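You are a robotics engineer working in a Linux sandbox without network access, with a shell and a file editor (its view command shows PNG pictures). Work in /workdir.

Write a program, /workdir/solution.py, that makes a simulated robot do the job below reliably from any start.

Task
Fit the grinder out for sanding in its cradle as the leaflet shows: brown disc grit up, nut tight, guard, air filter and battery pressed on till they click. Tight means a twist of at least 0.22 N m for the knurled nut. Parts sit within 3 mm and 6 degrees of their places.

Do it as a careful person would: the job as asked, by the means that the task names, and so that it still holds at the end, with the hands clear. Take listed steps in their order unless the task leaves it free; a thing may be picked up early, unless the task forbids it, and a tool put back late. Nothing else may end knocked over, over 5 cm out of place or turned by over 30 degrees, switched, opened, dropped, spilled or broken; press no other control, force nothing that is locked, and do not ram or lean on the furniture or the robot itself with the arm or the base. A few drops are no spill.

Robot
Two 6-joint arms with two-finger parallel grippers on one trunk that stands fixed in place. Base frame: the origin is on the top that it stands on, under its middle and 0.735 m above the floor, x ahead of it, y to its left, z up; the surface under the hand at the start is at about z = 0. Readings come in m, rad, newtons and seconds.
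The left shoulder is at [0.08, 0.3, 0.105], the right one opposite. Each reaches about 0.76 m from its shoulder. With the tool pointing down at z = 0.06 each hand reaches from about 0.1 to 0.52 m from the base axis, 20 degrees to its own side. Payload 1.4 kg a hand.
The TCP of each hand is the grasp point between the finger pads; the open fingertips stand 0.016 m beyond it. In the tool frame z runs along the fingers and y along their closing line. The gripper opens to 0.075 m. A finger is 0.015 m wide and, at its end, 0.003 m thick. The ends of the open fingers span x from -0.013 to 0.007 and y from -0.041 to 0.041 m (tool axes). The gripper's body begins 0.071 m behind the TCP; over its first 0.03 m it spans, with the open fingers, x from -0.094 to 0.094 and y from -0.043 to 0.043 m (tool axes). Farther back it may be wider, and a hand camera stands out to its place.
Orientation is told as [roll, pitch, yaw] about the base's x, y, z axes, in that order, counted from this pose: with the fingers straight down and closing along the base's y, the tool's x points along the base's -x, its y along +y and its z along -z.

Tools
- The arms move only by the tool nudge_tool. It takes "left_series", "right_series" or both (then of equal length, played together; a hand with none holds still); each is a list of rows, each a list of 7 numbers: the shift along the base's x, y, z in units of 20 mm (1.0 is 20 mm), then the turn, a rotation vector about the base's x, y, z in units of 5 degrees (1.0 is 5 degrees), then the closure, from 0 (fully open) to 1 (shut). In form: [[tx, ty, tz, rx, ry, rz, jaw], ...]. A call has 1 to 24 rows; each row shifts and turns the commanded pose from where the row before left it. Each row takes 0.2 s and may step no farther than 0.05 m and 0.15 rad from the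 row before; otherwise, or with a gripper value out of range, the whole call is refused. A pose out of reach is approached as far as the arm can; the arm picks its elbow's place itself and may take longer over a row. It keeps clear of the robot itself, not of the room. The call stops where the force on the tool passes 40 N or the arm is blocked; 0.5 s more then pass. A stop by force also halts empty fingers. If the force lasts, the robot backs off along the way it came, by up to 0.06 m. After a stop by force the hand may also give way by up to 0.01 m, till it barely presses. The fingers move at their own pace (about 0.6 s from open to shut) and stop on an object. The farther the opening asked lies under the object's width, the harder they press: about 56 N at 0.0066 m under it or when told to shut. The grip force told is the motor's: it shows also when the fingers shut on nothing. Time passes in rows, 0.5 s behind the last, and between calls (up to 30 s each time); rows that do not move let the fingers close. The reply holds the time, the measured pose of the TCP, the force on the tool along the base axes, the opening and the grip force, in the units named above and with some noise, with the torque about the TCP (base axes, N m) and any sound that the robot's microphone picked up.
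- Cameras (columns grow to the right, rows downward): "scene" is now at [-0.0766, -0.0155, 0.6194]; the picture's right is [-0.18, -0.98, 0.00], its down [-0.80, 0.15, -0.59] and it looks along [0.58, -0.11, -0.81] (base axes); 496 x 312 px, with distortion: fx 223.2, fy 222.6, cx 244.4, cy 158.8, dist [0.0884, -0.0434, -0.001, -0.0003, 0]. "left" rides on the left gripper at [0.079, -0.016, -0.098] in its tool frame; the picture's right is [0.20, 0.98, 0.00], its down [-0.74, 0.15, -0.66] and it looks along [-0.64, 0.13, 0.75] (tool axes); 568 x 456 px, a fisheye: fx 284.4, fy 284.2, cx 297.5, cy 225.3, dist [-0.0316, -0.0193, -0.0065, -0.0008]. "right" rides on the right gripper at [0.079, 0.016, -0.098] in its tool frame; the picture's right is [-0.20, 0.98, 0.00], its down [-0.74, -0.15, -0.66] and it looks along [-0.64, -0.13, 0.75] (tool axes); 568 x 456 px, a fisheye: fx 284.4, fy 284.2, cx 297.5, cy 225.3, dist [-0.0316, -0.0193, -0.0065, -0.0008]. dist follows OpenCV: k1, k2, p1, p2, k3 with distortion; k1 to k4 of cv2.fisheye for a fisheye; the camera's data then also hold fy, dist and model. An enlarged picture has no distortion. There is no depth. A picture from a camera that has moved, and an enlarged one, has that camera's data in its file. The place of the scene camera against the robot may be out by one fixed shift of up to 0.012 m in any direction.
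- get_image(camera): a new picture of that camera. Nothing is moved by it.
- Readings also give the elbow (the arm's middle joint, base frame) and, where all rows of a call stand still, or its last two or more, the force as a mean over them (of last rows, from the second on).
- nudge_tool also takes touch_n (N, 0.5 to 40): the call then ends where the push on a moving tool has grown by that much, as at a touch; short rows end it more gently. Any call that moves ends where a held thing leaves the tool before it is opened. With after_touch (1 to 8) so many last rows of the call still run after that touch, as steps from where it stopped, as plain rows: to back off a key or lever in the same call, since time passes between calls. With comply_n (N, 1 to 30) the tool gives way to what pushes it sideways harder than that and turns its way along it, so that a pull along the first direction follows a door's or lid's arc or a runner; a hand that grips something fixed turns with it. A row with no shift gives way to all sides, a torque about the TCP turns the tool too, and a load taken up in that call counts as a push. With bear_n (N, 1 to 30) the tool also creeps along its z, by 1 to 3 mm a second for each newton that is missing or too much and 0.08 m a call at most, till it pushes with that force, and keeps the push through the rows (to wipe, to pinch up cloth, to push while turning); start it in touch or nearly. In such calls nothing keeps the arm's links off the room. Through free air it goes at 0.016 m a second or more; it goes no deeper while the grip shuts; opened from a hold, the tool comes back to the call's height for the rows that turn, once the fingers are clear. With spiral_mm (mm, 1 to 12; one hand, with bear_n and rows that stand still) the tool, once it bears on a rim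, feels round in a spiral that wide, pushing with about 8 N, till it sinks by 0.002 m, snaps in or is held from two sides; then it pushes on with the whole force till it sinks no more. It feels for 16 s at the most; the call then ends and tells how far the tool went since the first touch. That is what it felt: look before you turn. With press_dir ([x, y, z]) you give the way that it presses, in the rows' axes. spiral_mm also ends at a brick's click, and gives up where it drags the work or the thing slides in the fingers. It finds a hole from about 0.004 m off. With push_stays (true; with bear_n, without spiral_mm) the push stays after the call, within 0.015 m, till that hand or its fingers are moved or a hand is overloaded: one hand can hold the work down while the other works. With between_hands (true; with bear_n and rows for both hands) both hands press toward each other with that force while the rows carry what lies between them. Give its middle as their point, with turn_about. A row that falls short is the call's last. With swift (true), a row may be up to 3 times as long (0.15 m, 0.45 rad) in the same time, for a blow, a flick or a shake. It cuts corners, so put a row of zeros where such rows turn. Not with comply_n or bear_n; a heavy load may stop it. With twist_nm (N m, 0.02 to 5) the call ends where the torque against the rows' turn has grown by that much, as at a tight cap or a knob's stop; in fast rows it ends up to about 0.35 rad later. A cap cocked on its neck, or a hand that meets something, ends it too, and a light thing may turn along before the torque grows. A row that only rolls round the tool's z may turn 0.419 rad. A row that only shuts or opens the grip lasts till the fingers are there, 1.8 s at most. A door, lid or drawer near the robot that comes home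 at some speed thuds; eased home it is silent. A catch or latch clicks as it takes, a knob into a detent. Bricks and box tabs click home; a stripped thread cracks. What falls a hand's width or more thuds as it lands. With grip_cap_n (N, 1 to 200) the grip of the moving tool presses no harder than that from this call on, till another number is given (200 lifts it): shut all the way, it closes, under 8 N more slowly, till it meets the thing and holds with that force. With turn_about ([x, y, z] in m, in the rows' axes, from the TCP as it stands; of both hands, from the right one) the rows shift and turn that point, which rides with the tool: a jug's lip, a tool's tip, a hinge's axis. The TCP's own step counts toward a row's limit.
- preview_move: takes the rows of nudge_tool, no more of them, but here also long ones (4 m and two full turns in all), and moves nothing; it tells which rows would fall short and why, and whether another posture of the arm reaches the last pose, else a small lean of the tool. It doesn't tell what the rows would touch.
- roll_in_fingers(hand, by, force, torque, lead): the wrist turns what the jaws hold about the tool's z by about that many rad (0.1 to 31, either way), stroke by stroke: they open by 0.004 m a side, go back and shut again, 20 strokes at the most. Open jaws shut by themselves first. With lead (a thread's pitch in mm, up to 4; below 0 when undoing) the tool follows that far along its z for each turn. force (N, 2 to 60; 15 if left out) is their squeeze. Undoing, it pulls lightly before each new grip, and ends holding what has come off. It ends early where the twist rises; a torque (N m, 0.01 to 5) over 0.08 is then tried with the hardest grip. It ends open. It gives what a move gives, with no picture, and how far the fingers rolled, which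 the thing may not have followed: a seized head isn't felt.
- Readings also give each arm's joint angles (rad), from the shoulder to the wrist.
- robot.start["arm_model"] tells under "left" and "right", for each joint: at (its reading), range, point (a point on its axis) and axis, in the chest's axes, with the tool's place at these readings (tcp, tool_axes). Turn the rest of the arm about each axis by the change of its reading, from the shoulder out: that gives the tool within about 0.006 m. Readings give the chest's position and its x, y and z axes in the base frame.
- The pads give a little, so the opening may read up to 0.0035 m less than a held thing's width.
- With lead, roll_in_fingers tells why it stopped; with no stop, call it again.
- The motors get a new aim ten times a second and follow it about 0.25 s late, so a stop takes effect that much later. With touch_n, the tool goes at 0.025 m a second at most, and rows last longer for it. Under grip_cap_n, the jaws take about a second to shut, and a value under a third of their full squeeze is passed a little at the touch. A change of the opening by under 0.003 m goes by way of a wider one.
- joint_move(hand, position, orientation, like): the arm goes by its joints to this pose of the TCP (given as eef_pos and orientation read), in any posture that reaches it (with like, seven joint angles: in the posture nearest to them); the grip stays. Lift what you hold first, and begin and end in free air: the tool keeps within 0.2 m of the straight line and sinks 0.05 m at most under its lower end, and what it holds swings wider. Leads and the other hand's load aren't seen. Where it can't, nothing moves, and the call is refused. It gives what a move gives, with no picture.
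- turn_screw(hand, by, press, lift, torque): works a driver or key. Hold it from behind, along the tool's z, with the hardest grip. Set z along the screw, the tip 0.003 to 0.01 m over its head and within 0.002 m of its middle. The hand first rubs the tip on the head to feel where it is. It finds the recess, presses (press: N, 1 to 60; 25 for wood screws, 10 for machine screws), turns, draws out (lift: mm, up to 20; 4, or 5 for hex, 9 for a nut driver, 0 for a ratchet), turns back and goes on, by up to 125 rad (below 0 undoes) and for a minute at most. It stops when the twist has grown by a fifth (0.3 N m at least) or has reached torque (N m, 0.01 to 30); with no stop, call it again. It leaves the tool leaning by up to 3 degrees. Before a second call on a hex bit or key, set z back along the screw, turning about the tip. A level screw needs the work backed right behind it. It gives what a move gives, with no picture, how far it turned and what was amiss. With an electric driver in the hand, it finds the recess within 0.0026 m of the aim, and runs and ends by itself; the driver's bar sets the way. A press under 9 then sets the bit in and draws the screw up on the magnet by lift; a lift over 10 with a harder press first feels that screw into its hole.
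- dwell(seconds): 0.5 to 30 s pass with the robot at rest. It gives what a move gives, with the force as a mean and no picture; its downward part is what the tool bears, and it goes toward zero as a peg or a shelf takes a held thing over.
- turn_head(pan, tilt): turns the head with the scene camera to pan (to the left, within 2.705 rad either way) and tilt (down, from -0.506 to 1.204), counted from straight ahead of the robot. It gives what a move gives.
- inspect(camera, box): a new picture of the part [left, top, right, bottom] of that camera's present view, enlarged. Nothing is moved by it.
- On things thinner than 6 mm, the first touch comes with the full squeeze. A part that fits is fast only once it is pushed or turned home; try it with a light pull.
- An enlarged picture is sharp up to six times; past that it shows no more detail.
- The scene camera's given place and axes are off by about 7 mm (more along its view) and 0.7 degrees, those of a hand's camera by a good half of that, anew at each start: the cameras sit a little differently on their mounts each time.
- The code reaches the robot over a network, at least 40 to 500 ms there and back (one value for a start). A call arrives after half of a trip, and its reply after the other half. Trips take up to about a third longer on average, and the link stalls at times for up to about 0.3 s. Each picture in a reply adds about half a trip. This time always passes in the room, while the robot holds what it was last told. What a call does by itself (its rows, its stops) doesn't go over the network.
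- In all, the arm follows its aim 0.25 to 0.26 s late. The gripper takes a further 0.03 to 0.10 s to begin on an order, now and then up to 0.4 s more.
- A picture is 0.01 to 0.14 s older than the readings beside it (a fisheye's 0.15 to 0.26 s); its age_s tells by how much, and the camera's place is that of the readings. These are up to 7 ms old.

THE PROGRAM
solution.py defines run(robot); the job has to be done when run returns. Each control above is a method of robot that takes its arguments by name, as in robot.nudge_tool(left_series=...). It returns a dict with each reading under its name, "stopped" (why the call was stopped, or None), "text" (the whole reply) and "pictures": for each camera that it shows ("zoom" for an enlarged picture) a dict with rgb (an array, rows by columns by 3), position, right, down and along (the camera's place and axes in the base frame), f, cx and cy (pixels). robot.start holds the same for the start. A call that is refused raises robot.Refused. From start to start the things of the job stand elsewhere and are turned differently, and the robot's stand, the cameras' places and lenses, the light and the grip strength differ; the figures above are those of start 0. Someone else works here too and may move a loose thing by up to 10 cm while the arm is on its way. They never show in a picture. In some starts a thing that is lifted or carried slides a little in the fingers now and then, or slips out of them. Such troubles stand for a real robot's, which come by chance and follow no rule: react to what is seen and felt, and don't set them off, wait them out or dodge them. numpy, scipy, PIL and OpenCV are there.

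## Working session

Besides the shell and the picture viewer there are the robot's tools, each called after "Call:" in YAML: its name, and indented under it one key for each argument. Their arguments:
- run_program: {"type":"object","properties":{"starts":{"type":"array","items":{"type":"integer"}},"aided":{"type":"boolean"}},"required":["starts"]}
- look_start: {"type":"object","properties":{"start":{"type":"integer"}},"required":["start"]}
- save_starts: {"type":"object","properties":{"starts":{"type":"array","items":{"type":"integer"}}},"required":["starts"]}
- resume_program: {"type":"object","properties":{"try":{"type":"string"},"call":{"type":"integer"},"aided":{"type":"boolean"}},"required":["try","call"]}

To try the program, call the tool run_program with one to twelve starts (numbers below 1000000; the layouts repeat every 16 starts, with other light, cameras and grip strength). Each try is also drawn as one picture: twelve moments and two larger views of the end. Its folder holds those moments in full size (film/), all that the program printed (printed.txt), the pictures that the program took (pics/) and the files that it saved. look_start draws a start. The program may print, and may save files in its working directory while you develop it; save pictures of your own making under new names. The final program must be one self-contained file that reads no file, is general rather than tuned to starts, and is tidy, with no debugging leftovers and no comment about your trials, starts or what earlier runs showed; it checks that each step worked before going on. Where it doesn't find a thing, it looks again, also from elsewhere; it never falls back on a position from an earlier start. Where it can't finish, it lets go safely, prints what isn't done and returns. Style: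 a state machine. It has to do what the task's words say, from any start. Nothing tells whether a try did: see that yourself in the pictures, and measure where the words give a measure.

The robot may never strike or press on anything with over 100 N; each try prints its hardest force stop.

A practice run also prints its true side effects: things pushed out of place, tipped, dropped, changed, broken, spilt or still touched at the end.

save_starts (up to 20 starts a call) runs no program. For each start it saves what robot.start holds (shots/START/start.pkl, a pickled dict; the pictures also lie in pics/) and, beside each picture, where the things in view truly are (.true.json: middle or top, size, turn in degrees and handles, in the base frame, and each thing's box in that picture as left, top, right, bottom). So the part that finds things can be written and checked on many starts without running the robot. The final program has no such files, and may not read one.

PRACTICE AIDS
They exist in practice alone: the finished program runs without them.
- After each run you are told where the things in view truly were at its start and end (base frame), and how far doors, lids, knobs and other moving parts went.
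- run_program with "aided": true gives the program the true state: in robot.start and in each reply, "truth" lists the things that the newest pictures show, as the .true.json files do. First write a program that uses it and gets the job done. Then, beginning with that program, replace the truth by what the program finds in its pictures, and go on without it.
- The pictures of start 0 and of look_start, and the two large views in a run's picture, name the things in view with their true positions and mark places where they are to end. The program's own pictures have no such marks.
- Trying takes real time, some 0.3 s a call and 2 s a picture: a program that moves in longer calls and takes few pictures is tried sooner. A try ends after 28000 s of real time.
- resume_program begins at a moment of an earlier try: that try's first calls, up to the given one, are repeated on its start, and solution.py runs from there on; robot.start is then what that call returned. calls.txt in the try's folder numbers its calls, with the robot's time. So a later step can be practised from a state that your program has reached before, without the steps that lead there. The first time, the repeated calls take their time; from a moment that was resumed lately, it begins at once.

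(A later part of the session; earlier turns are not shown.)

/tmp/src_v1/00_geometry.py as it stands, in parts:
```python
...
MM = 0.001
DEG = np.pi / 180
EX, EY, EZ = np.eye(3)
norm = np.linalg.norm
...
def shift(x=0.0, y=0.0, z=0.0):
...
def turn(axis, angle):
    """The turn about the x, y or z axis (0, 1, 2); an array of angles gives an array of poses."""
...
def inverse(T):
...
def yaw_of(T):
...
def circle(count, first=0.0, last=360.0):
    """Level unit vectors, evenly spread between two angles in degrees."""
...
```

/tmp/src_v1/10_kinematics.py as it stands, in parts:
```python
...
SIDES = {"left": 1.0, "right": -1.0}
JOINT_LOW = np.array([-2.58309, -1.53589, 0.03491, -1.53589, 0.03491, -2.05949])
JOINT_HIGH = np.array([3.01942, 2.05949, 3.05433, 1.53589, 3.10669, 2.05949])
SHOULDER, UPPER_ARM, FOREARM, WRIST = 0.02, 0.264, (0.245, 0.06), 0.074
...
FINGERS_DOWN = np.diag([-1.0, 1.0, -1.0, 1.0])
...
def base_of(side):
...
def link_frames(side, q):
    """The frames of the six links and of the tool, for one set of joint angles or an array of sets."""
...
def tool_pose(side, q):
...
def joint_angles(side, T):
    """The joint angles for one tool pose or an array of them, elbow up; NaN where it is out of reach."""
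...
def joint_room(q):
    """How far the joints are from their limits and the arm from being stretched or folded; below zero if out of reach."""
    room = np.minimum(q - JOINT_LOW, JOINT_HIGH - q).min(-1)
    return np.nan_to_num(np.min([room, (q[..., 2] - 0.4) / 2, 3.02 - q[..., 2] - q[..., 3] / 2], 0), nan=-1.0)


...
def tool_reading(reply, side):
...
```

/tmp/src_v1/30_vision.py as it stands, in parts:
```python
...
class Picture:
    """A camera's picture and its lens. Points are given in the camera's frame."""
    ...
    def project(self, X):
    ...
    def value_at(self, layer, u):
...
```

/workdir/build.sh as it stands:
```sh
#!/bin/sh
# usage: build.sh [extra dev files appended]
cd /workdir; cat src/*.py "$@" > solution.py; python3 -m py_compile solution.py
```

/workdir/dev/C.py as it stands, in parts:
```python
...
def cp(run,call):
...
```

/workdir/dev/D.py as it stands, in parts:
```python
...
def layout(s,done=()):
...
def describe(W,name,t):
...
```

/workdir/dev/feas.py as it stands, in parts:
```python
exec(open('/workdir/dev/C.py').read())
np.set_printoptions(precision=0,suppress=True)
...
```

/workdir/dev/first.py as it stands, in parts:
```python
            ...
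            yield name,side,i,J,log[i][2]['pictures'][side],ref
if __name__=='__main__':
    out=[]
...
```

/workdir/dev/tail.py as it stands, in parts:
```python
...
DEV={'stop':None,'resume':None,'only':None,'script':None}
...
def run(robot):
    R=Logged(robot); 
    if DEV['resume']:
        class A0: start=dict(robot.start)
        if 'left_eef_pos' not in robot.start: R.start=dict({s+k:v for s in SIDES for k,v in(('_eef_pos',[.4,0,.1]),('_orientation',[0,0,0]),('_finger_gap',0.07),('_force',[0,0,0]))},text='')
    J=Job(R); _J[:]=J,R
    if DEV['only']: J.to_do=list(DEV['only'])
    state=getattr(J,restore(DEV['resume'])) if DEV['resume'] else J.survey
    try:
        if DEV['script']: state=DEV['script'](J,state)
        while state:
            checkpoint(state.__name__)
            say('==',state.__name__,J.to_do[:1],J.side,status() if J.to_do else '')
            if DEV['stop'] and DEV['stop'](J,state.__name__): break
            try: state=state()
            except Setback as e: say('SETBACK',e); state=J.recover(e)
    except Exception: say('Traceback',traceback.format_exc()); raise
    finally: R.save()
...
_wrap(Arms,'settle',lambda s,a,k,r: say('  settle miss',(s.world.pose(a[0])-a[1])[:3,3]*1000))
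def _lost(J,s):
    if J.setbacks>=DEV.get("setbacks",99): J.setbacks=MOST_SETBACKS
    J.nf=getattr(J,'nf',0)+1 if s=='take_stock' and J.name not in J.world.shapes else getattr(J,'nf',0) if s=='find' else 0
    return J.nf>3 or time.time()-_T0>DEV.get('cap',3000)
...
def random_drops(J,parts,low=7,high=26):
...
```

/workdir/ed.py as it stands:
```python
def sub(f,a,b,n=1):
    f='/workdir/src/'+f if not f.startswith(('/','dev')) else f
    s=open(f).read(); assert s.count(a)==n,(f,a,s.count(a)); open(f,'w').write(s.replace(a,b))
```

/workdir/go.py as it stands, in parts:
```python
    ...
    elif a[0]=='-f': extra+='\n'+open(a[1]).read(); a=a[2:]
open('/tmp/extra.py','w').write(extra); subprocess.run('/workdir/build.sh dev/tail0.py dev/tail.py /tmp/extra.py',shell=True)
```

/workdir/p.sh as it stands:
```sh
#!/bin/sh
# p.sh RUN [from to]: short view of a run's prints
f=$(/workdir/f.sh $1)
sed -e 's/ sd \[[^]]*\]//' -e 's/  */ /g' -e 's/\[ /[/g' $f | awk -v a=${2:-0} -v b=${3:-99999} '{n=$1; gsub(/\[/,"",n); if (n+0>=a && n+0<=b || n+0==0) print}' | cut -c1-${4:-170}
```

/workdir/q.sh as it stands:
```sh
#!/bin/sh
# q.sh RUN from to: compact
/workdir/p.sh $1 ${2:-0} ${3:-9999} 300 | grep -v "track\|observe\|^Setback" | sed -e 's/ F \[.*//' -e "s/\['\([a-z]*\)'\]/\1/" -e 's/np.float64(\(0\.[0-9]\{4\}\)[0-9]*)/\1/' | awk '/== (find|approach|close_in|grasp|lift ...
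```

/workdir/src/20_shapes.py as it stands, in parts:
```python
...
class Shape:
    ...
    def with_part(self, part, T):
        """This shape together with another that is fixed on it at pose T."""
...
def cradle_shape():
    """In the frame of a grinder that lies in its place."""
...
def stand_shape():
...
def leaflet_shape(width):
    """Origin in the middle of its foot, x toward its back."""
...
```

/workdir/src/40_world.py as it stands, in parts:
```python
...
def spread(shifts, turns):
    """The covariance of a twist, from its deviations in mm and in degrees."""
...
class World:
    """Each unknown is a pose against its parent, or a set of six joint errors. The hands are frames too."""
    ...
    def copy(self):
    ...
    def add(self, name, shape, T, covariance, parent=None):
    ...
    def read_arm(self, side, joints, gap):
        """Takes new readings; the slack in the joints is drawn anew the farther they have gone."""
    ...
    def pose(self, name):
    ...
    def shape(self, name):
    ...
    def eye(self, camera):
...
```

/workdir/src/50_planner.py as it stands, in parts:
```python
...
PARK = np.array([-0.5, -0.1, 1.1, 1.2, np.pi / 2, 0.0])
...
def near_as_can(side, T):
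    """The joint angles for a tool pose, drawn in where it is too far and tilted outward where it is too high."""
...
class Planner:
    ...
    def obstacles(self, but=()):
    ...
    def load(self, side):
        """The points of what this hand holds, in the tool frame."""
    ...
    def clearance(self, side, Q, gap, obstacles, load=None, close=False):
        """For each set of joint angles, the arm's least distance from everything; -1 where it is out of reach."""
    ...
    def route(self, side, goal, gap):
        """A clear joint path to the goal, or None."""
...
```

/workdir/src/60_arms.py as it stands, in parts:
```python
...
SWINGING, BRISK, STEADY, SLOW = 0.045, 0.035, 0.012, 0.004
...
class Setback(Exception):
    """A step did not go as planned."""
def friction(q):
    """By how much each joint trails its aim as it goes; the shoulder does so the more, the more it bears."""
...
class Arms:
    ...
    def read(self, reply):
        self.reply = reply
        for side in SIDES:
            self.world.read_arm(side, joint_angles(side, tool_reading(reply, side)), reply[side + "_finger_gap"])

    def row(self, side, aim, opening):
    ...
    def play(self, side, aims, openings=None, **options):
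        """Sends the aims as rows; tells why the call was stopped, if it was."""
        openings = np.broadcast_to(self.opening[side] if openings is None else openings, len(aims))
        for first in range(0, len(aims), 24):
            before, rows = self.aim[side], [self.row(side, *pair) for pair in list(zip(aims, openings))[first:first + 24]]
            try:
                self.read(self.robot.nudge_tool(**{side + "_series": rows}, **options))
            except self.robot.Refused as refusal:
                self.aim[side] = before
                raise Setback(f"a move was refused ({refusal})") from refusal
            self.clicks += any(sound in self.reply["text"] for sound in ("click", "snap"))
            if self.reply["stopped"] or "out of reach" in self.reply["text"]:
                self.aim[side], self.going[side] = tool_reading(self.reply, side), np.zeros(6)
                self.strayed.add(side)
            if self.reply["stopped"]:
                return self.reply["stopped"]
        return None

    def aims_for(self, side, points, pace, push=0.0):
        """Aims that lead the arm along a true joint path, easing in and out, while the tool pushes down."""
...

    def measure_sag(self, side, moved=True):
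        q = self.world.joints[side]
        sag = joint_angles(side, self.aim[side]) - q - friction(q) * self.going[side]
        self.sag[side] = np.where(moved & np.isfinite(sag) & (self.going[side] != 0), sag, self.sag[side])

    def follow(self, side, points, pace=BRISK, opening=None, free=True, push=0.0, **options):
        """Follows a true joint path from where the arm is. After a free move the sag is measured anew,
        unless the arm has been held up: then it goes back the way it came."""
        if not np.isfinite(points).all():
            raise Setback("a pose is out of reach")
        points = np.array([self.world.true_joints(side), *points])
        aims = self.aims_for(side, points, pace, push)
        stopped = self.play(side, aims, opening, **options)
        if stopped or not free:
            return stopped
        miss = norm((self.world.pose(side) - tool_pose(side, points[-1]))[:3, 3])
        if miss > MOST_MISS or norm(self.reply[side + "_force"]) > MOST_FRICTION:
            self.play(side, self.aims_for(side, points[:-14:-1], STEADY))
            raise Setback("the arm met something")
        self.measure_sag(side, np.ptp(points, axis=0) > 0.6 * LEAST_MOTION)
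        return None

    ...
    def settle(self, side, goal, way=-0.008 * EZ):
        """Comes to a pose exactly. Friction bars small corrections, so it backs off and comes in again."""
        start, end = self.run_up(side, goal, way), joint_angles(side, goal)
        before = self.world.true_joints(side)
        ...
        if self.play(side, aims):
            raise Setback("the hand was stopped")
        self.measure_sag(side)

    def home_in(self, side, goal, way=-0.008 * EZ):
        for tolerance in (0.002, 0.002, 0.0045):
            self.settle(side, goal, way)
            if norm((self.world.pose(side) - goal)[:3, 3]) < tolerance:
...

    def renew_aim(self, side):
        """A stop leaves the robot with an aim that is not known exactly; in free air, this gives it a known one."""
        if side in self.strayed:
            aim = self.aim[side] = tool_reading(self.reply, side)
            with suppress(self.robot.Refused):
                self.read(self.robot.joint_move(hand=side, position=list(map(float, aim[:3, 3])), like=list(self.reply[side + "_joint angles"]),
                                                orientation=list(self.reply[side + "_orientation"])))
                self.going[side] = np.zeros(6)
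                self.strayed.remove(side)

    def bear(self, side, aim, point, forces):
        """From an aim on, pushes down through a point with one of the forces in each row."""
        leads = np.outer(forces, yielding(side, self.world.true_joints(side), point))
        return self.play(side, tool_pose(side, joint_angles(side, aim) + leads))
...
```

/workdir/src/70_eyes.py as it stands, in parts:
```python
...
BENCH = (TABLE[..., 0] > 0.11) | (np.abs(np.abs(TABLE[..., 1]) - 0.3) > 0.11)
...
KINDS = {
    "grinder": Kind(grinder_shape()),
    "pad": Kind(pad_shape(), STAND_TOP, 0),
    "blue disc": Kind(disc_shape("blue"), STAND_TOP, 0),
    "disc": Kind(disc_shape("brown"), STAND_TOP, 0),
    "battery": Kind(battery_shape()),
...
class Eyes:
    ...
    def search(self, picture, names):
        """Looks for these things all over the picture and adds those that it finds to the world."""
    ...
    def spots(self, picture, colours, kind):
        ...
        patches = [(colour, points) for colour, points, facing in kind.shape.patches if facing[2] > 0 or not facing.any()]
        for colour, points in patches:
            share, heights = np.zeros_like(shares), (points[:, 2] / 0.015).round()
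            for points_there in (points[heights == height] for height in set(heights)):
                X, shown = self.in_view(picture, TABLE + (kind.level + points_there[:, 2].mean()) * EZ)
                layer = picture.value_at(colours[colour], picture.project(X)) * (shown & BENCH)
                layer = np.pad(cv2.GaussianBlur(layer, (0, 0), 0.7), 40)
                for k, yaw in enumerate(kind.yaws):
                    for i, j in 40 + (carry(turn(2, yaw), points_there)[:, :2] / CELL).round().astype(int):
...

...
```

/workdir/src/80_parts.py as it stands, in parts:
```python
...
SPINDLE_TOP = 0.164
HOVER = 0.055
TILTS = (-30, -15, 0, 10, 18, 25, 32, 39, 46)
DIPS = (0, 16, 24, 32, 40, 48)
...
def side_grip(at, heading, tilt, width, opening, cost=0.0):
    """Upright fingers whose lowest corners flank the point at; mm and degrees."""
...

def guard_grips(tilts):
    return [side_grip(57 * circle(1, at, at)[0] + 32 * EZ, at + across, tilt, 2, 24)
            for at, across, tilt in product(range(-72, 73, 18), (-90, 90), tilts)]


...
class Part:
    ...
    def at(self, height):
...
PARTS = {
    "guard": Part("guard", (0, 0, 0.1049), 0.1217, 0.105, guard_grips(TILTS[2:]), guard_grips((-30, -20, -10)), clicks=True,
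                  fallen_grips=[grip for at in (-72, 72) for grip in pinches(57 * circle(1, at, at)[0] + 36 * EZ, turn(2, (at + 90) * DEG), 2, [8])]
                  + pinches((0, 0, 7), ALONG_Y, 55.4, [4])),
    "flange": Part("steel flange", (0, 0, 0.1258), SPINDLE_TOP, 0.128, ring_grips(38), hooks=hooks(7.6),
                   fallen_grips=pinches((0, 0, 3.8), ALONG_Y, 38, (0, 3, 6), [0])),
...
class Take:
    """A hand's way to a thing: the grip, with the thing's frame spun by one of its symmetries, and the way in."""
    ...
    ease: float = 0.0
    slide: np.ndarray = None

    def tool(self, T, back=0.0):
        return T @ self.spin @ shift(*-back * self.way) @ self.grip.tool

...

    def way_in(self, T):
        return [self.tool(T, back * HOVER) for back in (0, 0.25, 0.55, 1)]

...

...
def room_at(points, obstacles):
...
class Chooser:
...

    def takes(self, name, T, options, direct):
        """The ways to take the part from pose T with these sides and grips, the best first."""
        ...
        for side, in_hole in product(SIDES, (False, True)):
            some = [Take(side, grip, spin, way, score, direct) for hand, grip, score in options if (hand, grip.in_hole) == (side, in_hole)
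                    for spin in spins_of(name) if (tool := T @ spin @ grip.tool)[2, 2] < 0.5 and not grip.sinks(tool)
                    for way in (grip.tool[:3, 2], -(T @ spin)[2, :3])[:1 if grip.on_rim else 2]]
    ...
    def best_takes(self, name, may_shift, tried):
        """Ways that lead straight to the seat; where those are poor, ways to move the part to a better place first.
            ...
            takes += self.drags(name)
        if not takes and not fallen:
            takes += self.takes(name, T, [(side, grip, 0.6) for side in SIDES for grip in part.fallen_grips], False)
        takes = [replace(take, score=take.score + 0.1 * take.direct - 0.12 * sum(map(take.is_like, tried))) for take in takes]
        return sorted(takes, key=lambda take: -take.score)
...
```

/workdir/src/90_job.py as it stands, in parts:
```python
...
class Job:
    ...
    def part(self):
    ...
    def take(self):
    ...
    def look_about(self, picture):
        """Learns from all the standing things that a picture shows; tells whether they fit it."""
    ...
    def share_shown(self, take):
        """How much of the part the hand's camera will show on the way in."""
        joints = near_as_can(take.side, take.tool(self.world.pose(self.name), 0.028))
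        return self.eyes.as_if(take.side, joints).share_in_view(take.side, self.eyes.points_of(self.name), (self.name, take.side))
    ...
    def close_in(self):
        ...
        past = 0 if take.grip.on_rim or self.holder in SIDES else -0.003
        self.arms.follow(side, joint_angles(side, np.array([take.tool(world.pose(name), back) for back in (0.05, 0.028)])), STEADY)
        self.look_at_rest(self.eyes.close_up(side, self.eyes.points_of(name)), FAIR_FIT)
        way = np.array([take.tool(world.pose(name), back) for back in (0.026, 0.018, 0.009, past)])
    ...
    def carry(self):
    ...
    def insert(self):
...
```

```bash
cd /workdir && cat > dev/moved.py <<'EOF'
"""moved.py out parts count: feasibility of takes after random moves of loose parts"""
exec(open('/workdir/dev/C.py').read())
np.set_printoptions(precision=0,suppress=True)
if not os.path.exists('/tmp/layouts.pkl'):
    D={}
    for s in range(16,32):
        W=layout(s); D[s%16]={n:(W.pose(n),W.shapes[n].high[1]*2000) for n in W.shapes}
    pickle.dump(D,open('/tmp/layouts.pkl','wb'))
D=pickle.load(open('/tmp/layouts.pkl','rb'))
def world_of(l,name):
    W=World(); W.joints={h:PARK.copy() for h in SIDES}; W.gap={h:0.07 for h in SIDES}
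    for n,(T,w) in D[l].items():
        W.add(n,KINDS[n].shape if n in KINDS else cradle_shape() if n=='cradle' else leaflet_shape(w) if n=='leaflet' else stand_shape(),T,spread(1,1))
    for n in PARTS:
        if n==name: break
        W.shapes['grinder']=W.shapes['grinder'].with_part(W.shapes.pop(n),PARTS[n].at(PARTS[n].seat[2]))
    return W
def cases(names,count):
    for l in range(16):
        for name in names:
            W=world_of(l,name); T0=W.pose(name); r=np.random.default_rng(l*10+list(PARTS).index(name)); obs=Planner(W).obstacles((name,)); k=0
            for _ in range(60):
                a=r.uniform(0,6.283); T=shift(*r.uniform(0.05,0.1)*np.array([np.cos(a),np.sin(a)]))@T0@turn(2,r.uniform(-10,10)*DEG)
                X=carry(T,KINDS[name].shape.skin)
                if room_at(X,obs[:4]).min()<0.0 or room_at(X*(1,1,0)+0.005*EZ,obs[4:]).min()<0.015 or min(room_at(X*(1,1,0)+z*EZ,obs[4:]).min() for z in (0.065,0.1))<0.0: continue
                W.value[name]=T; yield l,name,W,T; k+=1
                if k>=count: break
if __name__=='__main__':
    tot={}
    for l,name,W,T in cases(sys.argv[1].split(','),int(sys.argv[2])):
        C=Chooser(W); P=PARTS[name]; e=0
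        for grips in ((*P.grips,*P.spare_grips),P.fallen_grips):
            if e<0.15: e=max([e]+[t.ease for t in C.takes(name,T,[(s,g,0.6) for s in SIDES for g in grips],False)])
        tot.setdefault(name,[]).append(e)
        if e<0.15: print(l,name,T[:2,3]*1000,round(yaw_of(T)/DEG),f'e{e:.2f}','r',[round(norm(T[:2,3]-base_of(s)[:2])*1000) for s in SIDES],flush=True)
    print({n:(len(v),int((np.array(v)<0.15).sum()),int((np.array(v)<=0).sum())) for n,v in tot.items()})
EOF
time python3 dev/moved.py battery 1; (timeout 550 python3 dev/moved.py guard,filter 8 > /tmp/m1.txt 2>&1 & timeout 550 python3 dev/moved.py battery,nut 6 > /tmp/m2.txt 2>&1; wait); cat /tmp/m1.txt /tmp/m2.txt
```

```text
{'battery': (16, 0, 0)}
0 filter [ 154. -260.] 45 e0.02 r [568, 102]
0 filter [  32. -136.] 53 e0.00 r [437, 167]
0 filter [ 162. -233.] 45 e0.07 r [542, 122]
10 guard [  37. -193.] -136 e0.00 r [494, 109]
10 guard [  53. -174.] -143 e0.00 r [474, 126]
14 filter [ 145. -217.] -67 e0.02 r [524, 119]
14 filter [ 150. -218.] -63 e0.00 r [525, 122]
15 filter [ 196. -289.] 145 e0.12 r [604, 136]
15 filter [ 141. -316.] 154 e0.00 r [621, 83]
{'guard': (128, 2, 2), 'filter': (128, 7, 3)}
1 battery [ 579. -400.] 117 e0.00 r [871, 528]
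{'battery': (96, 1, 1), 'nut': (96, 0, 0)}
real	0m18.007s
user	0m19.304s
sys	0m1.609s
```

```bash
cd /workdir && cat > /tmp/ed2.py <<'EOF'
from ed import sub
sub('80_parts.py','''    slide: np.ndarray = None

''','''    slide: np.ndarray = None
    hover: float = HOVER

''')
sub('80_parts.py','back * HOVER) for back in (0, 0.25','back * self.hover) for back in (0, 0.25')
sub('80_parts.py','def takes(self, name, T, options, direct):','def takes(self, name, T, options, direct, hover=HOVER):')
sub('80_parts.py','''            some = [Take(side, grip, spin, way, score, direct) for hand, grip, score in options if (hand, grip.in_hole) == (side, in_hole)
''','''            some = [Take(side, grip, spin, way, score, direct, hover=hover)
                    for hand, grip, score in options if (hand, grip.in_hole) == (side, in_hole)
''')
sub('80_parts.py','''        if not takes and not fallen:
            takes += self.takes(name, T, [(side, grip, 0.6) for side in SIDES for grip in part.fallen_grips], False)
''','''        if all(take.ease < 0.1 for take in takes) or tried[2:]:
            grips = (*part.grips, *part.spare_grips, *part.fallen_grips)
            takes += self.takes(name, T, [(side, grip, 0.15) for side in SIDES for grip in grips], False, LEAST_HOVER)
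''')
sub('80_parts.py','HOVER = 0.055\n','HOVER, LEAST_HOVER = 0.055, 0.028\n')
sub('90_job.py','''        self.arms.follow(side, joint_angles(side, np.array([take.tool(world.pose(name), back) for back in (0.05, 0.028)])), STEADY)
''','''        way = [take.tool(world.pose(name), back) for back in (0.05, LEAST_HOVER)]
        self.arms.follow(side, [near_as_can(side, way[0]), joint_angles(side, way[1])], STEADY)
''')
sub('90_job.py','take.tool(self.world.pose(self.name), 0.028))','take.tool(self.world.pose(self.name), LEAST_HOVER))')
sub('70_eyes.py','''        for colour, points in patches:
''','''        for (colour, points), where_hidden in zip(patches, (0, 0.25, 0.25)):
''')
sub('70_eyes.py','''                layer = picture.value_at(colours[colour], picture.project(X)) * (shown & BENCH)
                layer = np.pad(cv2.GaussianBlur(layer, (0, 0), 0.7), 40)
''','''                layer = np.where(shown & BENCH, picture.value_at(colours[colour], picture.project(X)), where_hidden)
                layer = np.pad(cv2.GaussianBlur(layer, (0, 0), 0.7), 40)
''')
EOF
PYTHONPATH=. python3 /tmp/ed2.py && cat > /tmp/t.py <<'EOF'
__name__='x'
exec(open('/workdir/dev/moved.py').read())
np.set_printoptions(precision=2,suppress=True,linewidth=200)
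def test(W,name):
    T=W.pose(name); C=Chooser(W); takes=C.best_takes(name,True,[]); o=f"{name} {T[:2,3]*1000} n{len(takes)} "
    for t in takes[:3]:
        lo=near_as_can(t.side,shift(z=0.02)@t.tool(T,HOVER)); o+=f"| {describe(W,name,t)} e{t.ease:.2f} {C.planner.route(t.side,lo,t.grip.opening) is not None}"
    print(o,flush=True)
J=cp('038_start89',89); W=J.world; W.shapes['guard']=KINDS['guard'].shape; test(W,'guard')
for l,name,x,y,yaw in ((0,'filter',154,-260,45),(0,'filter',32,-136,53),(0,'filter',162,-233,45),(10,'guard',37,-193,-136),(10,'guard',53,-174,-143),(14,'filter',145,-217,-67),(14,'filter',150,-218,-63),(15,'filter',141,-316,154),(1,'battery',579,-400,117)):
    W=world_of(l,name); W.value[name]=shift(x*MM,y*MM)@turn(2,yaw*DEG); test(W,name)
J=cp('038_start89',47); W=J.world; E=J.eyes
L=pickle.load(open('/workdir/runs/038_start89/log.pkl','rb'))
for k in range(47,53):
    if 'left_eef_pos' in L[k][2]: J.arms.read(L[k][2])
pic=Picture('left',L[52][2]['pictures']['left']); J.look_about(pic); E.search(pic,['guard']); print('guard' in W.shapes and W.pose('guard')[:3,3]*1000)
EOF
python3 /tmp/t.py
```

```text
guard [ 128.76 -362.89] n0 
filter [ 154. -260.] n4 | r h135 t45 S 0.20 e0.33 True| r h135 t45v S 0.19 e0.22 False| r h135 t30 S 0.04 e0.02 True
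filter [  32. -136.] n0 
filter [ 162. -233.] n4 | r h135 t45 S 0.20 e0.35 True| r h135 t45v S 0.19 e0.24 False| r h135 t30 S 0.10 e0.08 True
guard [  37. -193.] n0 
guard [  53. -174.] n0 
filter [ 145. -217.] n2 | r h23 t0v S 0.05 e0.04 True| r h23 t0v S 0.05 e0.04 True
filter [ 150. -218.] n2 | l h-153 t45 S 0.10 e0.37 False| l h-153 t45v S 0.08 e0.24 True
filter [ 141. -316.] n0 
battery [ 579. -400.] n0 
[ 128.52 -363.69    0.05]
```

```bash
cd /workdir && cat > /tmp/t.py <<'EOF'
__name__='x'
exec(open('/workdir/dev/moved.py').read())
np.set_printoptions(precision=2,suppress=True,linewidth=200)
J=cp('038_start89',89); W=J.world; W.shapes['guard']=KINDS['guard'].shape; T=W.pose('guard')
P=Planner(W)
for at,across,tilt,z,op in product((-80,-72,-54,-36,-18,0,18,36,54,72,80),(-90,90),(-40,-30,-20,-10,0),(32,42),(24,)):
    g=side_grip(57*circle(1,at,at)[0]+z*EZ,at+across,tilt,2,op)
    t=Take('right',g,np.eye(4),g.tool[:3,2],0,False,hover=0.028); Q=joint_angles('right',np.array(t.way_in(T)))
    if joint_room(Q).min()>0.08: print(at,across,tilt,z,joint_room(Q),1000*P.clearance('right',Q,op*MM,P.obstacles(('guard',)),close=True),1000*P.clearance('right',Q,op*MM,[(KINDS['guard'].shape,T)],close=True),1000*P.clearance('right',Q,op*MM,[],close=True))
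EOF
python3 /tmp/t.py
```

```text
Traceback (most recent call last):
  File "/tmp/t.py", line 9, in <module>
    if joint_room(Q).min()>0.08: print(at,across,tilt,z,joint_room(Q),1000*P.clearance('right',Q,op*MM,P.obstacles(('guard',)),close=True),1000*P.clearance('right',Q,op*MM,[(KINDS['guard'].shape,T)],close=True),1000*P.clearance('right',Q,op*MM,[],close=True))
                                                                                                                                                                                                                        ~~~~~~~~~~~^^^^^^^^^^^^^^^^^^^^^^^^^^^^^^^
  File "/workdir/src/50_planner.py", line 112, in clearance
    least = np.minimum(least, weight * self.edge_distance(frames[6], gap, obstacles, wanted, AMPLE_CLEARANCE / weight))
                                       ~~~~~~~~~~~~~~~~~~^^^^^^^^^^^^^^^^^^^^^^^^^^^^^^^^^^^^^^^^^^^^^^^^^^^^^^^^^^^^^
  File "/workdir/src/50_planner.py", line 90, in edge_distance
    edges = np.vstack([carry(T, shape.P) for shape, T in obstacles])
ValueError: need at least one array to concatenate
```

```bash
cd /workdir && sed -i 's/op\*MM,\[\],close/op*MM,FIXTURES[:1],close/' /tmp/t.py && python3 /tmp/t.py
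```

```text
-80 90 -40 32 [0.17 0.17 0.14 0.09] [19.25 21.52 21.57 22.9 ] [ -1.64 -11.27  -4.79   5.46] [19.25 21.52 21.57 22.9 ]
-80 90 -30 32 [0.14 0.15 0.16 0.16] [17.55 19.19 21.8  25.  ] [-1.9  -5.47  3.31 15.3 ] [17.55 19.19 21.8  25.  ]
-80 90 -30 42 [0.14 0.15 0.17 0.12] [18.82 21.13 24.04 24.42] [ 2.54  8.99 16.42 18.01] [18.82 21.13 24.04 24.42]
-80 90 -20 32 [0.1  0.11 0.13 0.15] [19.37 19.73 20.87 23.97] [-0.38  4.24 11.96 19.64] [19.37 19.73 20.87 23.97]
-80 90 -20 42 [0.11 0.12 0.13 0.16] [19.6  20.71 22.72 25.  ] [ 9.79 15.3  19.46 19.1 ] [19.6  20.71 22.72 25.  ]
-72 90 -40 32 [0.17 0.18 0.15 0.1 ] [24.16 25.   25.   25.  ] [ -1.43 -11.12  -6.59   5.46] [24.16 25.   25.   25.  ]
-72 90 -30 32 [0.14 0.15 0.16 0.17] [24.24 25.   25.   25.  ] [-1.65 -4.94  2.63 15.7 ] [24.24 25.   25.   25.  ]
-72 90 -30 42 [0.14 0.15 0.17 0.13] [25. 25. 25. 25.] [ 2.63  9.37 16.42 20.18] [25. 25. 25. 25.]
-72 90 -20 32 [0.1  0.11 0.13 0.15] [25. 25. 25. 25.] [-0.94  3.84 10.6  18.88] [25. 25. 25. 25.]
-72 90 -20 42 [0.11 0.12 0.13 0.16] [25. 25. 25. 25.] [10.6  15.23 18.5  18.29] [25. 25. 25. 25.]
-54 90 -40 32 [0.15 0.16 0.17 0.14] [25. 25. 25. 25.] [ -2.07 -10.74  -6.23   5.46] [25. 25. 25. 25.]
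-54 90 -40 42 [0.14 0.16 0.14 0.1 ] [25. 25. 25. 25.] [-2.07 -1.15  9.58 19.23] [25. 25. 25. 25.]
-54 90 -30 32 [0.12 0.13 0.15 0.17] [25. 25. 25. 25.] [-1.94 -4.75  2.2  15.92] [25. 25. 25. 25.]
-54 90 -30 42 [0.12 0.14 0.15 0.15] [25. 25. 25. 25.] [ 2.2   9.07 16.42 19.83] [25. 25. 25. 25.]
-54 90 -20 32 [0.09 0.1  0.12 0.14] [25. 25. 25. 25.] [-0.45  4.15 10.74 18.62] [25. 25. 25. 25.]
-54 90 -20 42 [0.1  0.11 0.12 0.15] [25. 25. 25. 25.] [10.24 15.56 18.25 18.07] [25. 25. 25. 25.]
-36 90 -40 32 [0.11 0.12 0.13 0.15] [ 7.2   4.81 11.25 20.89] [ -1.86 -10.91  -5.87   5.46] [25. 25. 25. 25.]
-36 90 -40 42 [0.11 0.12 0.13 0.14] [13.46 14.85 21.28 25.  ] [-1.86 -1.04  9.71 19.69] [25. 25. 25. 25.]
-36 90 -30 32 [0.09 0.1  0.11 0.13] [25. 25. 25. 25.] [-2.09 -4.56  2.39 16.14] [25. 25. 25. 25.]
-36 90 -30 42 [0.09 0.1  0.11 0.14] [25. 25. 25. 25.] [ 1.76  9.12 16.42 18.  ] [25. 25. 25. 25.]
0 -90 -40 32 [0.11 0.12 0.13 0.15] [25. 25. 25. 25.] [ -1.18 -11.72  -5.16   5.46] [25. 25. 25. 25.]
0 -90 -40 42 [0.1  0.11 0.13 0.14] [25. 25. 25. 25.] [-1.18 -0.81  9.12 18.81] [25. 25. 25. 25.]
0 -90 -30 32 [0.09 0.1  0.11 0.13] [25. 25. 25. 25.] [-1.42 -4.86  2.83 15.99] [25. 25. 25. 25.]
0 -90 -30 42 [0.09 0.1  0.11 0.13] [25. 25. 25. 25.] [ 2.06  9.12 16.42 18.7 ] [25. 25. 25. 25.]
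18 -90 -40 32 [0.15 0.16 0.17 0.14] [25. 25. 25. 25.] [ -1.33 -11.31  -5.52   5.46] [25. 25. 25. 25.]
18 -90 -40 42 [0.14 0.15 0.15 0.1 ] [25. 25. 25. 25.] [-1.33 -0.93  9.49 18.09] [25. 25. 25. 25.]
18 -90 -30 32 [0.12 0.13 0.14 0.17] [25. 25. 25. 25.] [-1.58 -4.59  2.61 16.3 ] [25. 25. 25. 25.]
18 -90 -30 42 [0.12 0.13 0.15 0.16] [25. 25. 25. 25.] [ 1.84  9.49 16.42 18.09] [25. 25. 25. 25.]
18 -90 -20 32 [0.09 0.1  0.12 0.14] [25. 25. 25. 25.] [-0.78  4.78 11.42 18.09] [25. 25. 25. 25.]
18 -90 -20 42 [0.1  0.11 0.12 0.15] [25. 25. 25. 25.] [ 9.49 16.25 18.09 18.09] [25. 25. 25. 25.]
36 -90 -40 32 [0.17 0.18 0.16 0.11] [25. 25. 25. 25.] [ -1.86 -10.91  -5.87   5.46] [25. 25. 25. 25.]
36 -90 -30 32 [0.14 0.15 0.16 0.17] [25. 25. 25. 25.] [-2.09 -4.56  2.39 16.14] [25. 25. 25. 25.]
36 -90 -30 42 [0.14 0.15 0.17 0.13] [25. 25. 25. 25.] [ 1.76  9.12 16.42 18.  ] [25. 25. 25. 25.]
36 -90 -20 32 [0.1  0.11 0.13 0.15] [25. 25. 25. 25.] [-0.12  4.47 11.08 18.37] [25. 25. 25. 25.]
36 -90 -20 42 [0.11 0.12 0.13 0.16] [25. 25. 25. 25.] [ 9.87 15.9  19.53 19.03] [25. 25. 25. 25.]
54 -90 -40 32 [0.17 0.16 0.13 0.08] [25. 25. 25. 25.] [ -2.07 -10.74  -6.23   5.46] [25. 25. 25. 25.]
54 -90 -30 32 [0.13 0.15 0.16 0.15] [25. 25. 25. 25.] [-1.94 -4.75  2.2  15.92] [25. 25. 25. 25.]
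54 -90 -30 42 [0.13 0.15 0.16 0.11] [25. 25. 25. 25.] [ 2.2   9.07 16.42 19.83] [25. 25. 25. 25.]
54 -90 -20 32 [0.1  0.11 0.12 0.14] [25. 25. 25. 25.] [-0.45  4.15 10.74 18.62] [25. 25. 25. 25.]
54 -90 -20 42 [0.1  0.11 0.13 0.15] [25. 25. 25. 25.] [10.24 15.56 18.25 18.07] [25. 25. 25. 25.]
72 -90 -30 32 [0.11 0.12 0.14 0.14] [20.81 22.68 25.   25.  ] [-1.65 -4.94  2.63 15.7 ] [20.81 22.68 25.   25.  ]
72 -90 -30 42 [0.11 0.13 0.14 0.1 ] [22.01 24.54 25.   25.  ] [ 2.63  9.37 16.42 20.18] [22.01 24.54 25.   25.  ]
80 -90 -30 32 [0.1  0.11 0.13 0.13] [11.79 13.85 16.99 22.11] [-1.9  -5.47  3.31 15.3 ] [11.79 13.85 16.99 22.11]
80 -90 -30 42 [0.1  0.11 0.13 0.09] [13.01 15.79 19.73 21.34] [ 2.54  8.99 16.42 18.01] [13.01 15.79 19.73 21.34]
```

```bash
cd /workdir && cat > /tmp/ed3.py <<'EOF'
from ed import sub
sub('80_parts.py','''def guard_grips(tilts):
    return [side_grip(57 * circle(1, at, at)[0] + 32 * EZ,''','''def guard_grips(tilts, height):
    return [side_grip(57 * circle(1, at, at)[0] + height * EZ,''')
sub('80_parts.py','guard_grips(TILTS[2:]), guard_grips((-30, -20, -10)), clicks','guard_grips(TILTS[2:], 32), guard_grips((-27, -19, -10), 41), clicks')
sub('10_kinematics.py','''    """How far the joints are from their limits and the arm from being stretched or folded; below zero if out of reach."""
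    room = np.minimum(q - JOINT_LOW, JOINT_HIGH - q).min(-1)
    return np.nan_to_num(np.min([room, (q[..., 2] - 0.4) / 2, 3.02 - q[..., 2] - q[..., 3] / 2], 0), nan=-1.0)
''','''    """How far the joints are from their limits, the arm from being stretched or folded, and the wrist from standing
    over the first joint; below zero if out of reach."""
    room, slopes = np.minimum(q - JOINT_LOW, JOINT_HIGH - q).min(-1), np.cumsum(q[..., 1:4], -1)
    out = SHOULDER + np.sin(slopes) @ (UPPER_ARM, FOREARM[0], WRIST) - FOREARM[1] * np.cos(slopes[..., 1])
    return np.nan_to_num(np.min([room, (q[..., 2] - 0.4) / 2, 3.02 - q[..., 2] - q[..., 3] / 2, 4 * (out - 0.06)], 0), nan=-1.0)
''')
sub('60_arms.py','''            self.world.read_arm(side, joint_angles(side, tool_reading(reply, side)), reply[side + "_finger_gap"])
''','''            told, exact = np.delete(reply[side + "_joint angles"], 2), joint_angles(side, tool_reading(reply, side))
            self.world.read_arm(side, exact if np.allclose(told, exact, atol=0.05) else told, reply[side + "_finger_gap"])
''')
sub('60_arms.py','''                self.strayed.add(side)
            if self.reply["stopped"]:
                return self.reply["stopped"]
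''','''                self.strayed.add(side)
                if self.reply["stopped"] or first + 24 < len(aims):
                    return self.reply["stopped"] or "out of reach"
''')
sub('60_arms.py','''            self.play(side, self.aims_for(side, points[:-14:-1], STEADY))
''','''            if side not in self.strayed:
                self.play(side, self.aims_for(side, points[:-14:-1], STEADY))
''')
sub('60_arms.py','''        """A stop leaves the robot with an aim that is not known exactly; in free air, this gives it a known one."""
        if side in self.strayed:
            aim = self.aim[side] = tool_reading(self.reply, side)
            with suppress(self.robot.Refused):
                self.read(self.robot.joint_move(hand=side, position=list(map(float, aim[:3, 3])), like=list(self.reply[side + "_joint angles"]),
                                                orientation=list(self.reply[side + "_orientation"])))
                self.going[side] = np.zeros(6)
                self.strayed.remove(side)
''','''        """A stop leaves the robot with an aim that is not known exactly; in free air, this gives it a known one.
        An arm that has got into an odd posture is parked."""
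        if side in self.strayed:
            q = self.world.joints[side]
            q = q if np.allclose(joint_angles(side, tool_pose(side, q)), q, atol=0.01) else PARK
            aim = tool_pose(side, q)
            angles = Rotation.from_matrix((aim @ FINGERS_DOWN)[:3, :3]).as_euler("xyz")
            with suppress(self.robot.Refused):
                self.read(self.robot.joint_move(hand=side, position=aim[:3, 3].tolist(), orientation=angles.tolist(), like=np.insert(q, 2, 0).tolist()))
                self.aim[side], self.going[side] = aim, np.zeros(6)
                self.strayed.remove(side)
''')
for f in ('dev/C.py','dev/tail.py'):
    s=open(f).read().replace("('_force',[0,0,0]))","('_force',[0,0,0]),('_joint angles',[0,0.4,0,1.3,1.4,1.5,0]))"); open(f,'w').write(s)
s=open('dev/tail.py').read().replace("def _lost(J,s):\n","def _lost(J,s):\n    if not J.to_do: return s!='finish'\n"); open('dev/tail.py','w').write(s)
EOF
PYTHONPATH=. python3 /tmp/ed3.py && cat > /tmp/t.py <<'EOF'
__name__='x'
exec(open('/workdir/dev/moved.py').read())
np.set_printoptions(precision=3,suppress=True,linewidth=200)
r=np.random.default_rng(0); Q=r.uniform(JOINT_LOW,JOINT_HIGH,(5,6))
for q in Q:
    F=link_frames('left',q); s=np.cumsum(q[1:4]); print((inverse(F[0])@F[4])[0,3],SHOULDER+np.sin(s)@(UPPER_ARM,FOREARM[0],WRIST)-FOREARM[1]*np.cos(s[1]))
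print(joint_room(PARK))
L=pickle.load(open('/workdir/runs/038_start87/log.pkl','rb')); d=[np.abs(np.delete(r[s+'_joint angles'],2)-joint_angles(s,tool_reading(r,s))).max() for n,k,r in L if 'left_eef_pos' in r for s in SIDES]; print(np.max(d),np.median(d))
def test(W,name):
    T=W.pose(name); C=Chooser(W); takes=C.best_takes(name,True,[]); o=f"{name} {T[:2,3]*1000} n{len(takes)} "
    for t in takes[:3]:
        lo=near_as_can(t.side,shift(z=0.02)@t.tool(T,HOVER)); o+=f"| {describe(W,name,t)} e{t.ease:.2f} {C.planner.route(t.side,lo,t.grip.opening) is not None}"
    print(o,flush=True)
J=cp('038_start89',89); W=J.world; W.shapes['guard']=KINDS['guard'].shape; test(W,'guard')
for l in (1,9,11,10): test(world_of(l,'guard'),'guard')
for l,name,x,y,yaw in ((10,'guard',37,-193,-136),(10,'guard',53,-174,-143)):
    W=world_of(l,name); W.value[name]=shift(x*MM,y*MM)@turn(2,yaw*DEG); test(W,name)
EOF
python3 /tmp/t.py
```

```text
-0.3438968144430071 -0.3438968144430073
0.3394037877343984 0.3394037877343984
-0.1147651697112182 -0.11476516971121828
-0.08263207660578484 -0.08263207660578491
0.028473153529518208 0.028473153529518205
0.33589
0.006900081952652237 0.0016735674277015278
guard [ 128.762 -362.886] n24 | r h-169 t19 S 0.10 e0.13 True| r h-169 t19 S 0.09 e0.13 True| r h83 t19 S 0.09 e0.13 True
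guard [ 202.429 -315.842] n4 | r h169 t10 S 0.35 e0.35 True| r h169 t10v S 0.31 e0.31 True| r h151 t10 S 0.00 e0.03 True
guard [ 188.915 -318.222] n143 | r h-125 t10 S 0.63 e0.61 True| r h109 t10 S 0.63 e0.61 True| r h-125 t10v S 0.62 e0.59 True
guard [ 210.064 -322.035] n108 | r h-90 t18 S 0.71 e0.64 True| r h-90 t18v S 0.71 e0.64 True| r h90 t18 S 0.70 e0.61 True
guard [  91.06  -135.643] n7 | l h-156 t39 S 0.26 e0.23 True| l h-156 t39v S 0.26 e0.23 True| l h-156 t27v S 0.12 e0.19 True
guard [  37. -193.] n4 | r h-64 t27 S 0.05 e0.19 False| r h-64 t27v S 0.04 e0.14 False| r h-64 t19 S 0.03 e0.11 True
guard [  53. -174.] n0 
```

```bash
cd /workdir && ./q.sh 038_start67 198 222 150 | grep -v "^ \|^\[0 " ; ./q.sh 038_start73 92 112 150| grep -v "^ \|^\[0 "; ./q.sh 038_start74 33 50 150| grep -v "^ \|^\[0 "; grep -h MISS runs/038_start*/dev.txt | awk '{for(i=1;i<=NF;i++) if($i=="MISS") print $(i+1),$(i+3),$(i+5),$(i+7),$(i+9)}' | awk '$1<200' | sort -k1,1nr | head -30 | tr '\n' ';'; echo;  grep -h MISS runs/038_start*/dev.txt | awk '{for(i=1;i<=NF;i++) if($i=="MISS") print $(i+1),$(i+3),$(i+5),$(i+7),$(i+9)}' | sort -k5,5nr | head -10 | tr '\n' ';'
```

```text
[200 725s] on_seat ('scene', 0.1519) True off [-1.1 -0.4 0.8] lean 1.2 yaw 45.0 TRUE [360. 91. 153.] z152 tilt 0 yaw -128.0 gap 8.6
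[200 725s] verified
[200 725s] == go_on disc left TRUE [360. 91. 153.] z152 tilt 0 yaw -128.0 gap 8.6
[200 725s] find nut left
[200 725s] approach nut left
[203 736s] about right True grinder:0.72/268 cradle:0.72/187 nut:0.68/129 d [1.8 1.4 0.1] [0. 0.3 0.4]
[203 736s] close_in nut right
[206 742s] settle miss [-1. -1.9 -1.5]
[207 744s] settle miss [3.1 1.3 2.8]
[208 745s] settle miss [-2.3 -1.2 -5.4]
[208 745s] SETBACK the hand does not get to its place
[208 745s] == take_stock nut right TRUE [463. 47. 7.] z0 tilt 0 yaw 98.0 gap 56.1
[210 749s] find nut right
[210 749s] approach nut right
[212 757s] about right True grinder:0.72/281 cradle:0.69/192 nut:0.70/129 d [1.4 0.5 1. ] [-0. 0.2 0.2]
[212 757s] close_in nut right
[215 764s] settle miss [0.2 0.8 2.5]
[216 765s] settle miss [-1.5 0.1 -3.6]
[217 768s] settle miss [3.1 -1.1 2.5]
[218 770s] take right shift 0.38 miss [1.3 -0.7 0.1]
[218 770s] grasp nut right
[219 771s] lift nut right
[221 778s] == set_aside nut right TRUE [466. 23. 48.] z40 tilt 1 yaw 97.0 gap 38.6
[92 499s] on_seat ('scene', 0.1049) True off [-0.2 0.1 0.3] lean 0.3 yaw 0.1 TRUE [360. 79. 132.] z105 tilt 0 yaw -90.0 gap 16.4
[92 499s] verified
[92 499s] == go_on guard right TRUE [360. 79. 132.] z105 tilt 0 yaw -90.0 gap 16.4
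[92 499s] find flange right
[92 499s] approach flange right
[95 510s] about right True grinder:0.70/278 cradle:0.66/282 flange:0.76/109 d [0.6 5.9 0.4] [-0.2 -0.1 -0.8]
[95 511s] close_in flange right
[98 515s] settle miss [-1.4 0.5 -2.6]
[99 517s] settle miss [2. 1.4 -1.7]
[100 518s] settle miss [0.8 -0.9 5.8]
[100 518s] SETBACK the hand does not get to its place
[100 518s] == take_stock flange right TRUE [465. 29. 4.] z0 tilt 0 yaw 85.0 gap 53.5
[102 521s] find flange right
[102 522s] approach flange right
[104 531s] about right True grinder:0.75/266 cradle:0.62/276 flange:0.77/109 d [-2.3 -1.5 -0.5] [0.3 0. -0.4]
[104 531s] close_in flange right
[107 538s] settle miss [-0.6 -2.4 -1.1]
[108 539s] settle miss [-0.4 0.7 -2.5]
[109 541s] settle miss [0.3 0. 3.7]
[110 543s] take right direct 0.66 miss [-0.2 -2.1 -0.5]
[110 543s] grasp flange right
[111 545s] lift flange right
[34 165s] == set_aside guard left TRUE [85. -139. 77.] z49 tilt 1 yaw -139.0 gap 3.4
[34 179s] == hand_over guard left TRUE [85. -139. 77.] z49 tilt 1 yaw -139.0 gap 3.4
[34 207s] == put_down guard left TRUE [85. -139. 77.] z49 tilt 1 yaw -139.0 gap 3.4
[39 232s] find guard left
[39 246s] SETBACK no clear way was found
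[39 247s] == take_stock guard left TRUE [217. -237. 27.] z0 tilt 0 yaw 117.0 gap 8.8
[41 251s] find guard left
126 0.004 False None 2;28 0.012 True battery 8;27 0.012 True battery 8;26 0.012 True battery 8;25 0.012 True battery 8;21 0.035 True None 8;19 0.004 False None 6;19 0.012 True battery 6;16 0.004 False None 4;16 0.004 False battery 8;16 0.012 True battery 6;16 0.035 True None 3;15 0.035 True None 2;15 0.035 True None 4;15 0.035 True None 4;14 0.035 True None 1;14 0.035 True None 2;14 0.035 True None 2;14 0.035 True None 3;13 0.004 False None 4;13 0.004 False None 6;13 0.012 True battery 12;13 0.035 True None 3;13 0.035 True None 4;13 0.035 True None 4;13 0.035 True None 4;13 0.035 True None 6;12 0.004 False None 5;12 0.004 False None 6;12 0.004 False battery 1;
11 0.012 True battery 14;11 0.012 True battery 13;11 0.012 True nut 12;13 0.012 True battery 12;10 0.004 False None 10;10 0.012 True battery 10;12 0.012 True battery 10;11 0.004 False None 9;10 0.004 False None 8;11 0.012 True battery 8;
```

```bash
cd /workdir && cat > /tmp/ed4.py <<'EOF'
from ed import sub
sub('60_arms.py','''    def measure_sag(self, side, moved=True):
        q = self.world.joints[side]
        sag = joint_angles(side, self.aim[side]) - q - friction(q) * self.going[side]
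        self.sag[side] = np.where(moved & np.isfinite(sag) & (self.going[side] != 0), sag, self.sag[side])
''','''    def measure_sag(self, side, weights):
        q = self.world.joints[side]
        sag = joint_angles(side, self.aim[side]) - q - friction(q) * self.going[side]
        self.sag[side] = self.sag[side] + weights * np.abs(self.going[side]) * np.nan_to_num(sag - self.sag[side])
''')
sub('60_arms.py','''            raise Setback("the hand was stopped")
        self.measure_sag(side)
''','''            raise Setback("the hand was stopped")
        self.measure_sag(side, 0.7)
''')
sub('60_arms.py','for tolerance in (0.002, 0.002, 0.0045):','for tolerance in (0.002, 0.002, 0.003, 0.0045):')
EOF
PYTHONPATH=. python3 /tmp/ed4.py; grep -H "left the tool\|not in the hand" runs/0{2[6-9],3[0-5],37,38}_start*/dev.txt 2>/dev/null | awk -F: '{if($1!=l) print; l=$1}' | sed 's/runs.//; s/.dev.txt//' | cut -c1-130
```

```text
034_start12:[ 76  220s] SETBACK the steel flange is not in the hand
035_start34:[ 55  182s]   PLAY stopped in row 11 (left hand): the held thing left the tool; the commanded pose is now the measured
035_start36:[239  815s]   PLAY stopped in row 9 (right hand): the held thing left the tool; the commanded pose is now the measured
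035_start37:[101  344s]   PLAY stopped in row 9 (left hand): the held thing left the tool; the commanded pose is now the measured 
035_start43:[113  419s]   PLAY stopped in row 9 (right hand): the held thing left the tool; the commanded pose is now the measured
037_start61:[582 2055s]   PLAY stopped in row 12 (right hand): the held thing left the tool; the commanded pose is now the measure
038_start87:[385 1372s] SETBACK the battery is not in the hand
```

```bash
cd /workdir && for a in "034_start12 76" "035_start34 55" "035_start36 239" "035_start37 101" "035_start43 113" "037_start61 582" "038_start87 385"; do set -- $a; echo "--- $1"; ./q.sh $1 $(($2-5)) $(($2+25)) 150 | grep "==\|SETBACK" | grep -v "^\[0 " | head -4; done; grep -i -h "slid\|slip" runs/03[4578]_start*/dev.txt | cut -c1-200 | head
```

```text
--- 034_start12
[76 220s] SETBACK the steel flange is not in the hand
[76 221s] == take_stock flange right off [-0. 1. 1.2] lean 0.1 yaw 135.0 TRUE [361. 90. 131.] z127 tilt 0 yaw -130.0 gap 36.7
[88 258s] SETBACK the flange was not found
[88 258s] == take_stock flange left TRUE [361. 90. 130.] z126 tilt 0 yaw -130.0 gap 75.0
--- 035_start34
[54 179s] == carry flange left TRUE [265. -77. 53.] z49 tilt 1 yaw -160.0 gap 34.0
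[55 182s] SETBACK the arm was stopped on its way
[55 182s] == take_stock flange left TRUE [225. -19. 4.] z0 tilt 0 yaw -21.0 gap 0.0
[69 218s] == carry flange left TRUE [224. -16. 54.] z50 tilt 1 yaw -22.0 gap 36.9
--- 035_start36
[238 812s] == carry battery right TRUE [410. -192. 97.] z45 tilt 2 yaw -3.0 gap 43.7
[239 815s] SETBACK the arm was stopped on its way
[239 815s] == take_stock battery right TRUE [336. -216. 26.] z0 tilt 90 yaw -174.0 gap 0.3
[245 839s] SETBACK the battery was not found
--- 035_start37
[101 344s] SETBACK the backing pad is not in the hand
[101 344s] == take_stock pad left TRUE [347. 203. 9.] z0 tilt 180 yaw 142.0 gap 0.0
[114 383s] SETBACK the pad was not found
[114 383s] == take_stock pad left TRUE [347. 203. 9.] z0 tilt 180 yaw 142.0 gap 75.2
--- 035_start43
[113 419s] SETBACK the steel flange is not in the hand
[113 419s] == take_stock flange right TRUE [298. -196. 4.] z0 tilt 0 yaw 163.0 gap 0.2
[130 464s] == carry flange left TRUE [299. -192. 53.] z49 tilt 1 yaw 163.0 gap 36.8
--- 037_start61
[582 2055s] SETBACK the battery is not in the hand
[582 2055s] == take_stock battery right TRUE [370. -400. 50.] z0 tilt 0 yaw -83.0 gap 0.2
[601 2119s] == carry battery right TRUE [356. -395. 84.] z31 tilt 5 yaw -84.0 gap 43.7
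--- 038_start87
[385 1372s] SETBACK the battery is not in the hand
[385 1372s] == take_stock battery right TRUE [372. -404. 50.] z0 tilt 0 yaw 167.0 gap 0.0
[386 1373s] SETBACK the arm was stopped on its way
[386 1373s] == take_stock battery right TRUE [372. -404. 50.] z0 tilt 0 yaw 167.0 gap 0.0
```

```bash
cd /workdir && ./go.py -c "DEV['skip']=1; DEV['setbacks']=6; DEV['turns']=0.3; DEV['cap']=3900; DEV['script']=lambda J,s:(random_drops(J,list(PARTS),6,24),s)[1]"
```

```text
(no output)
```

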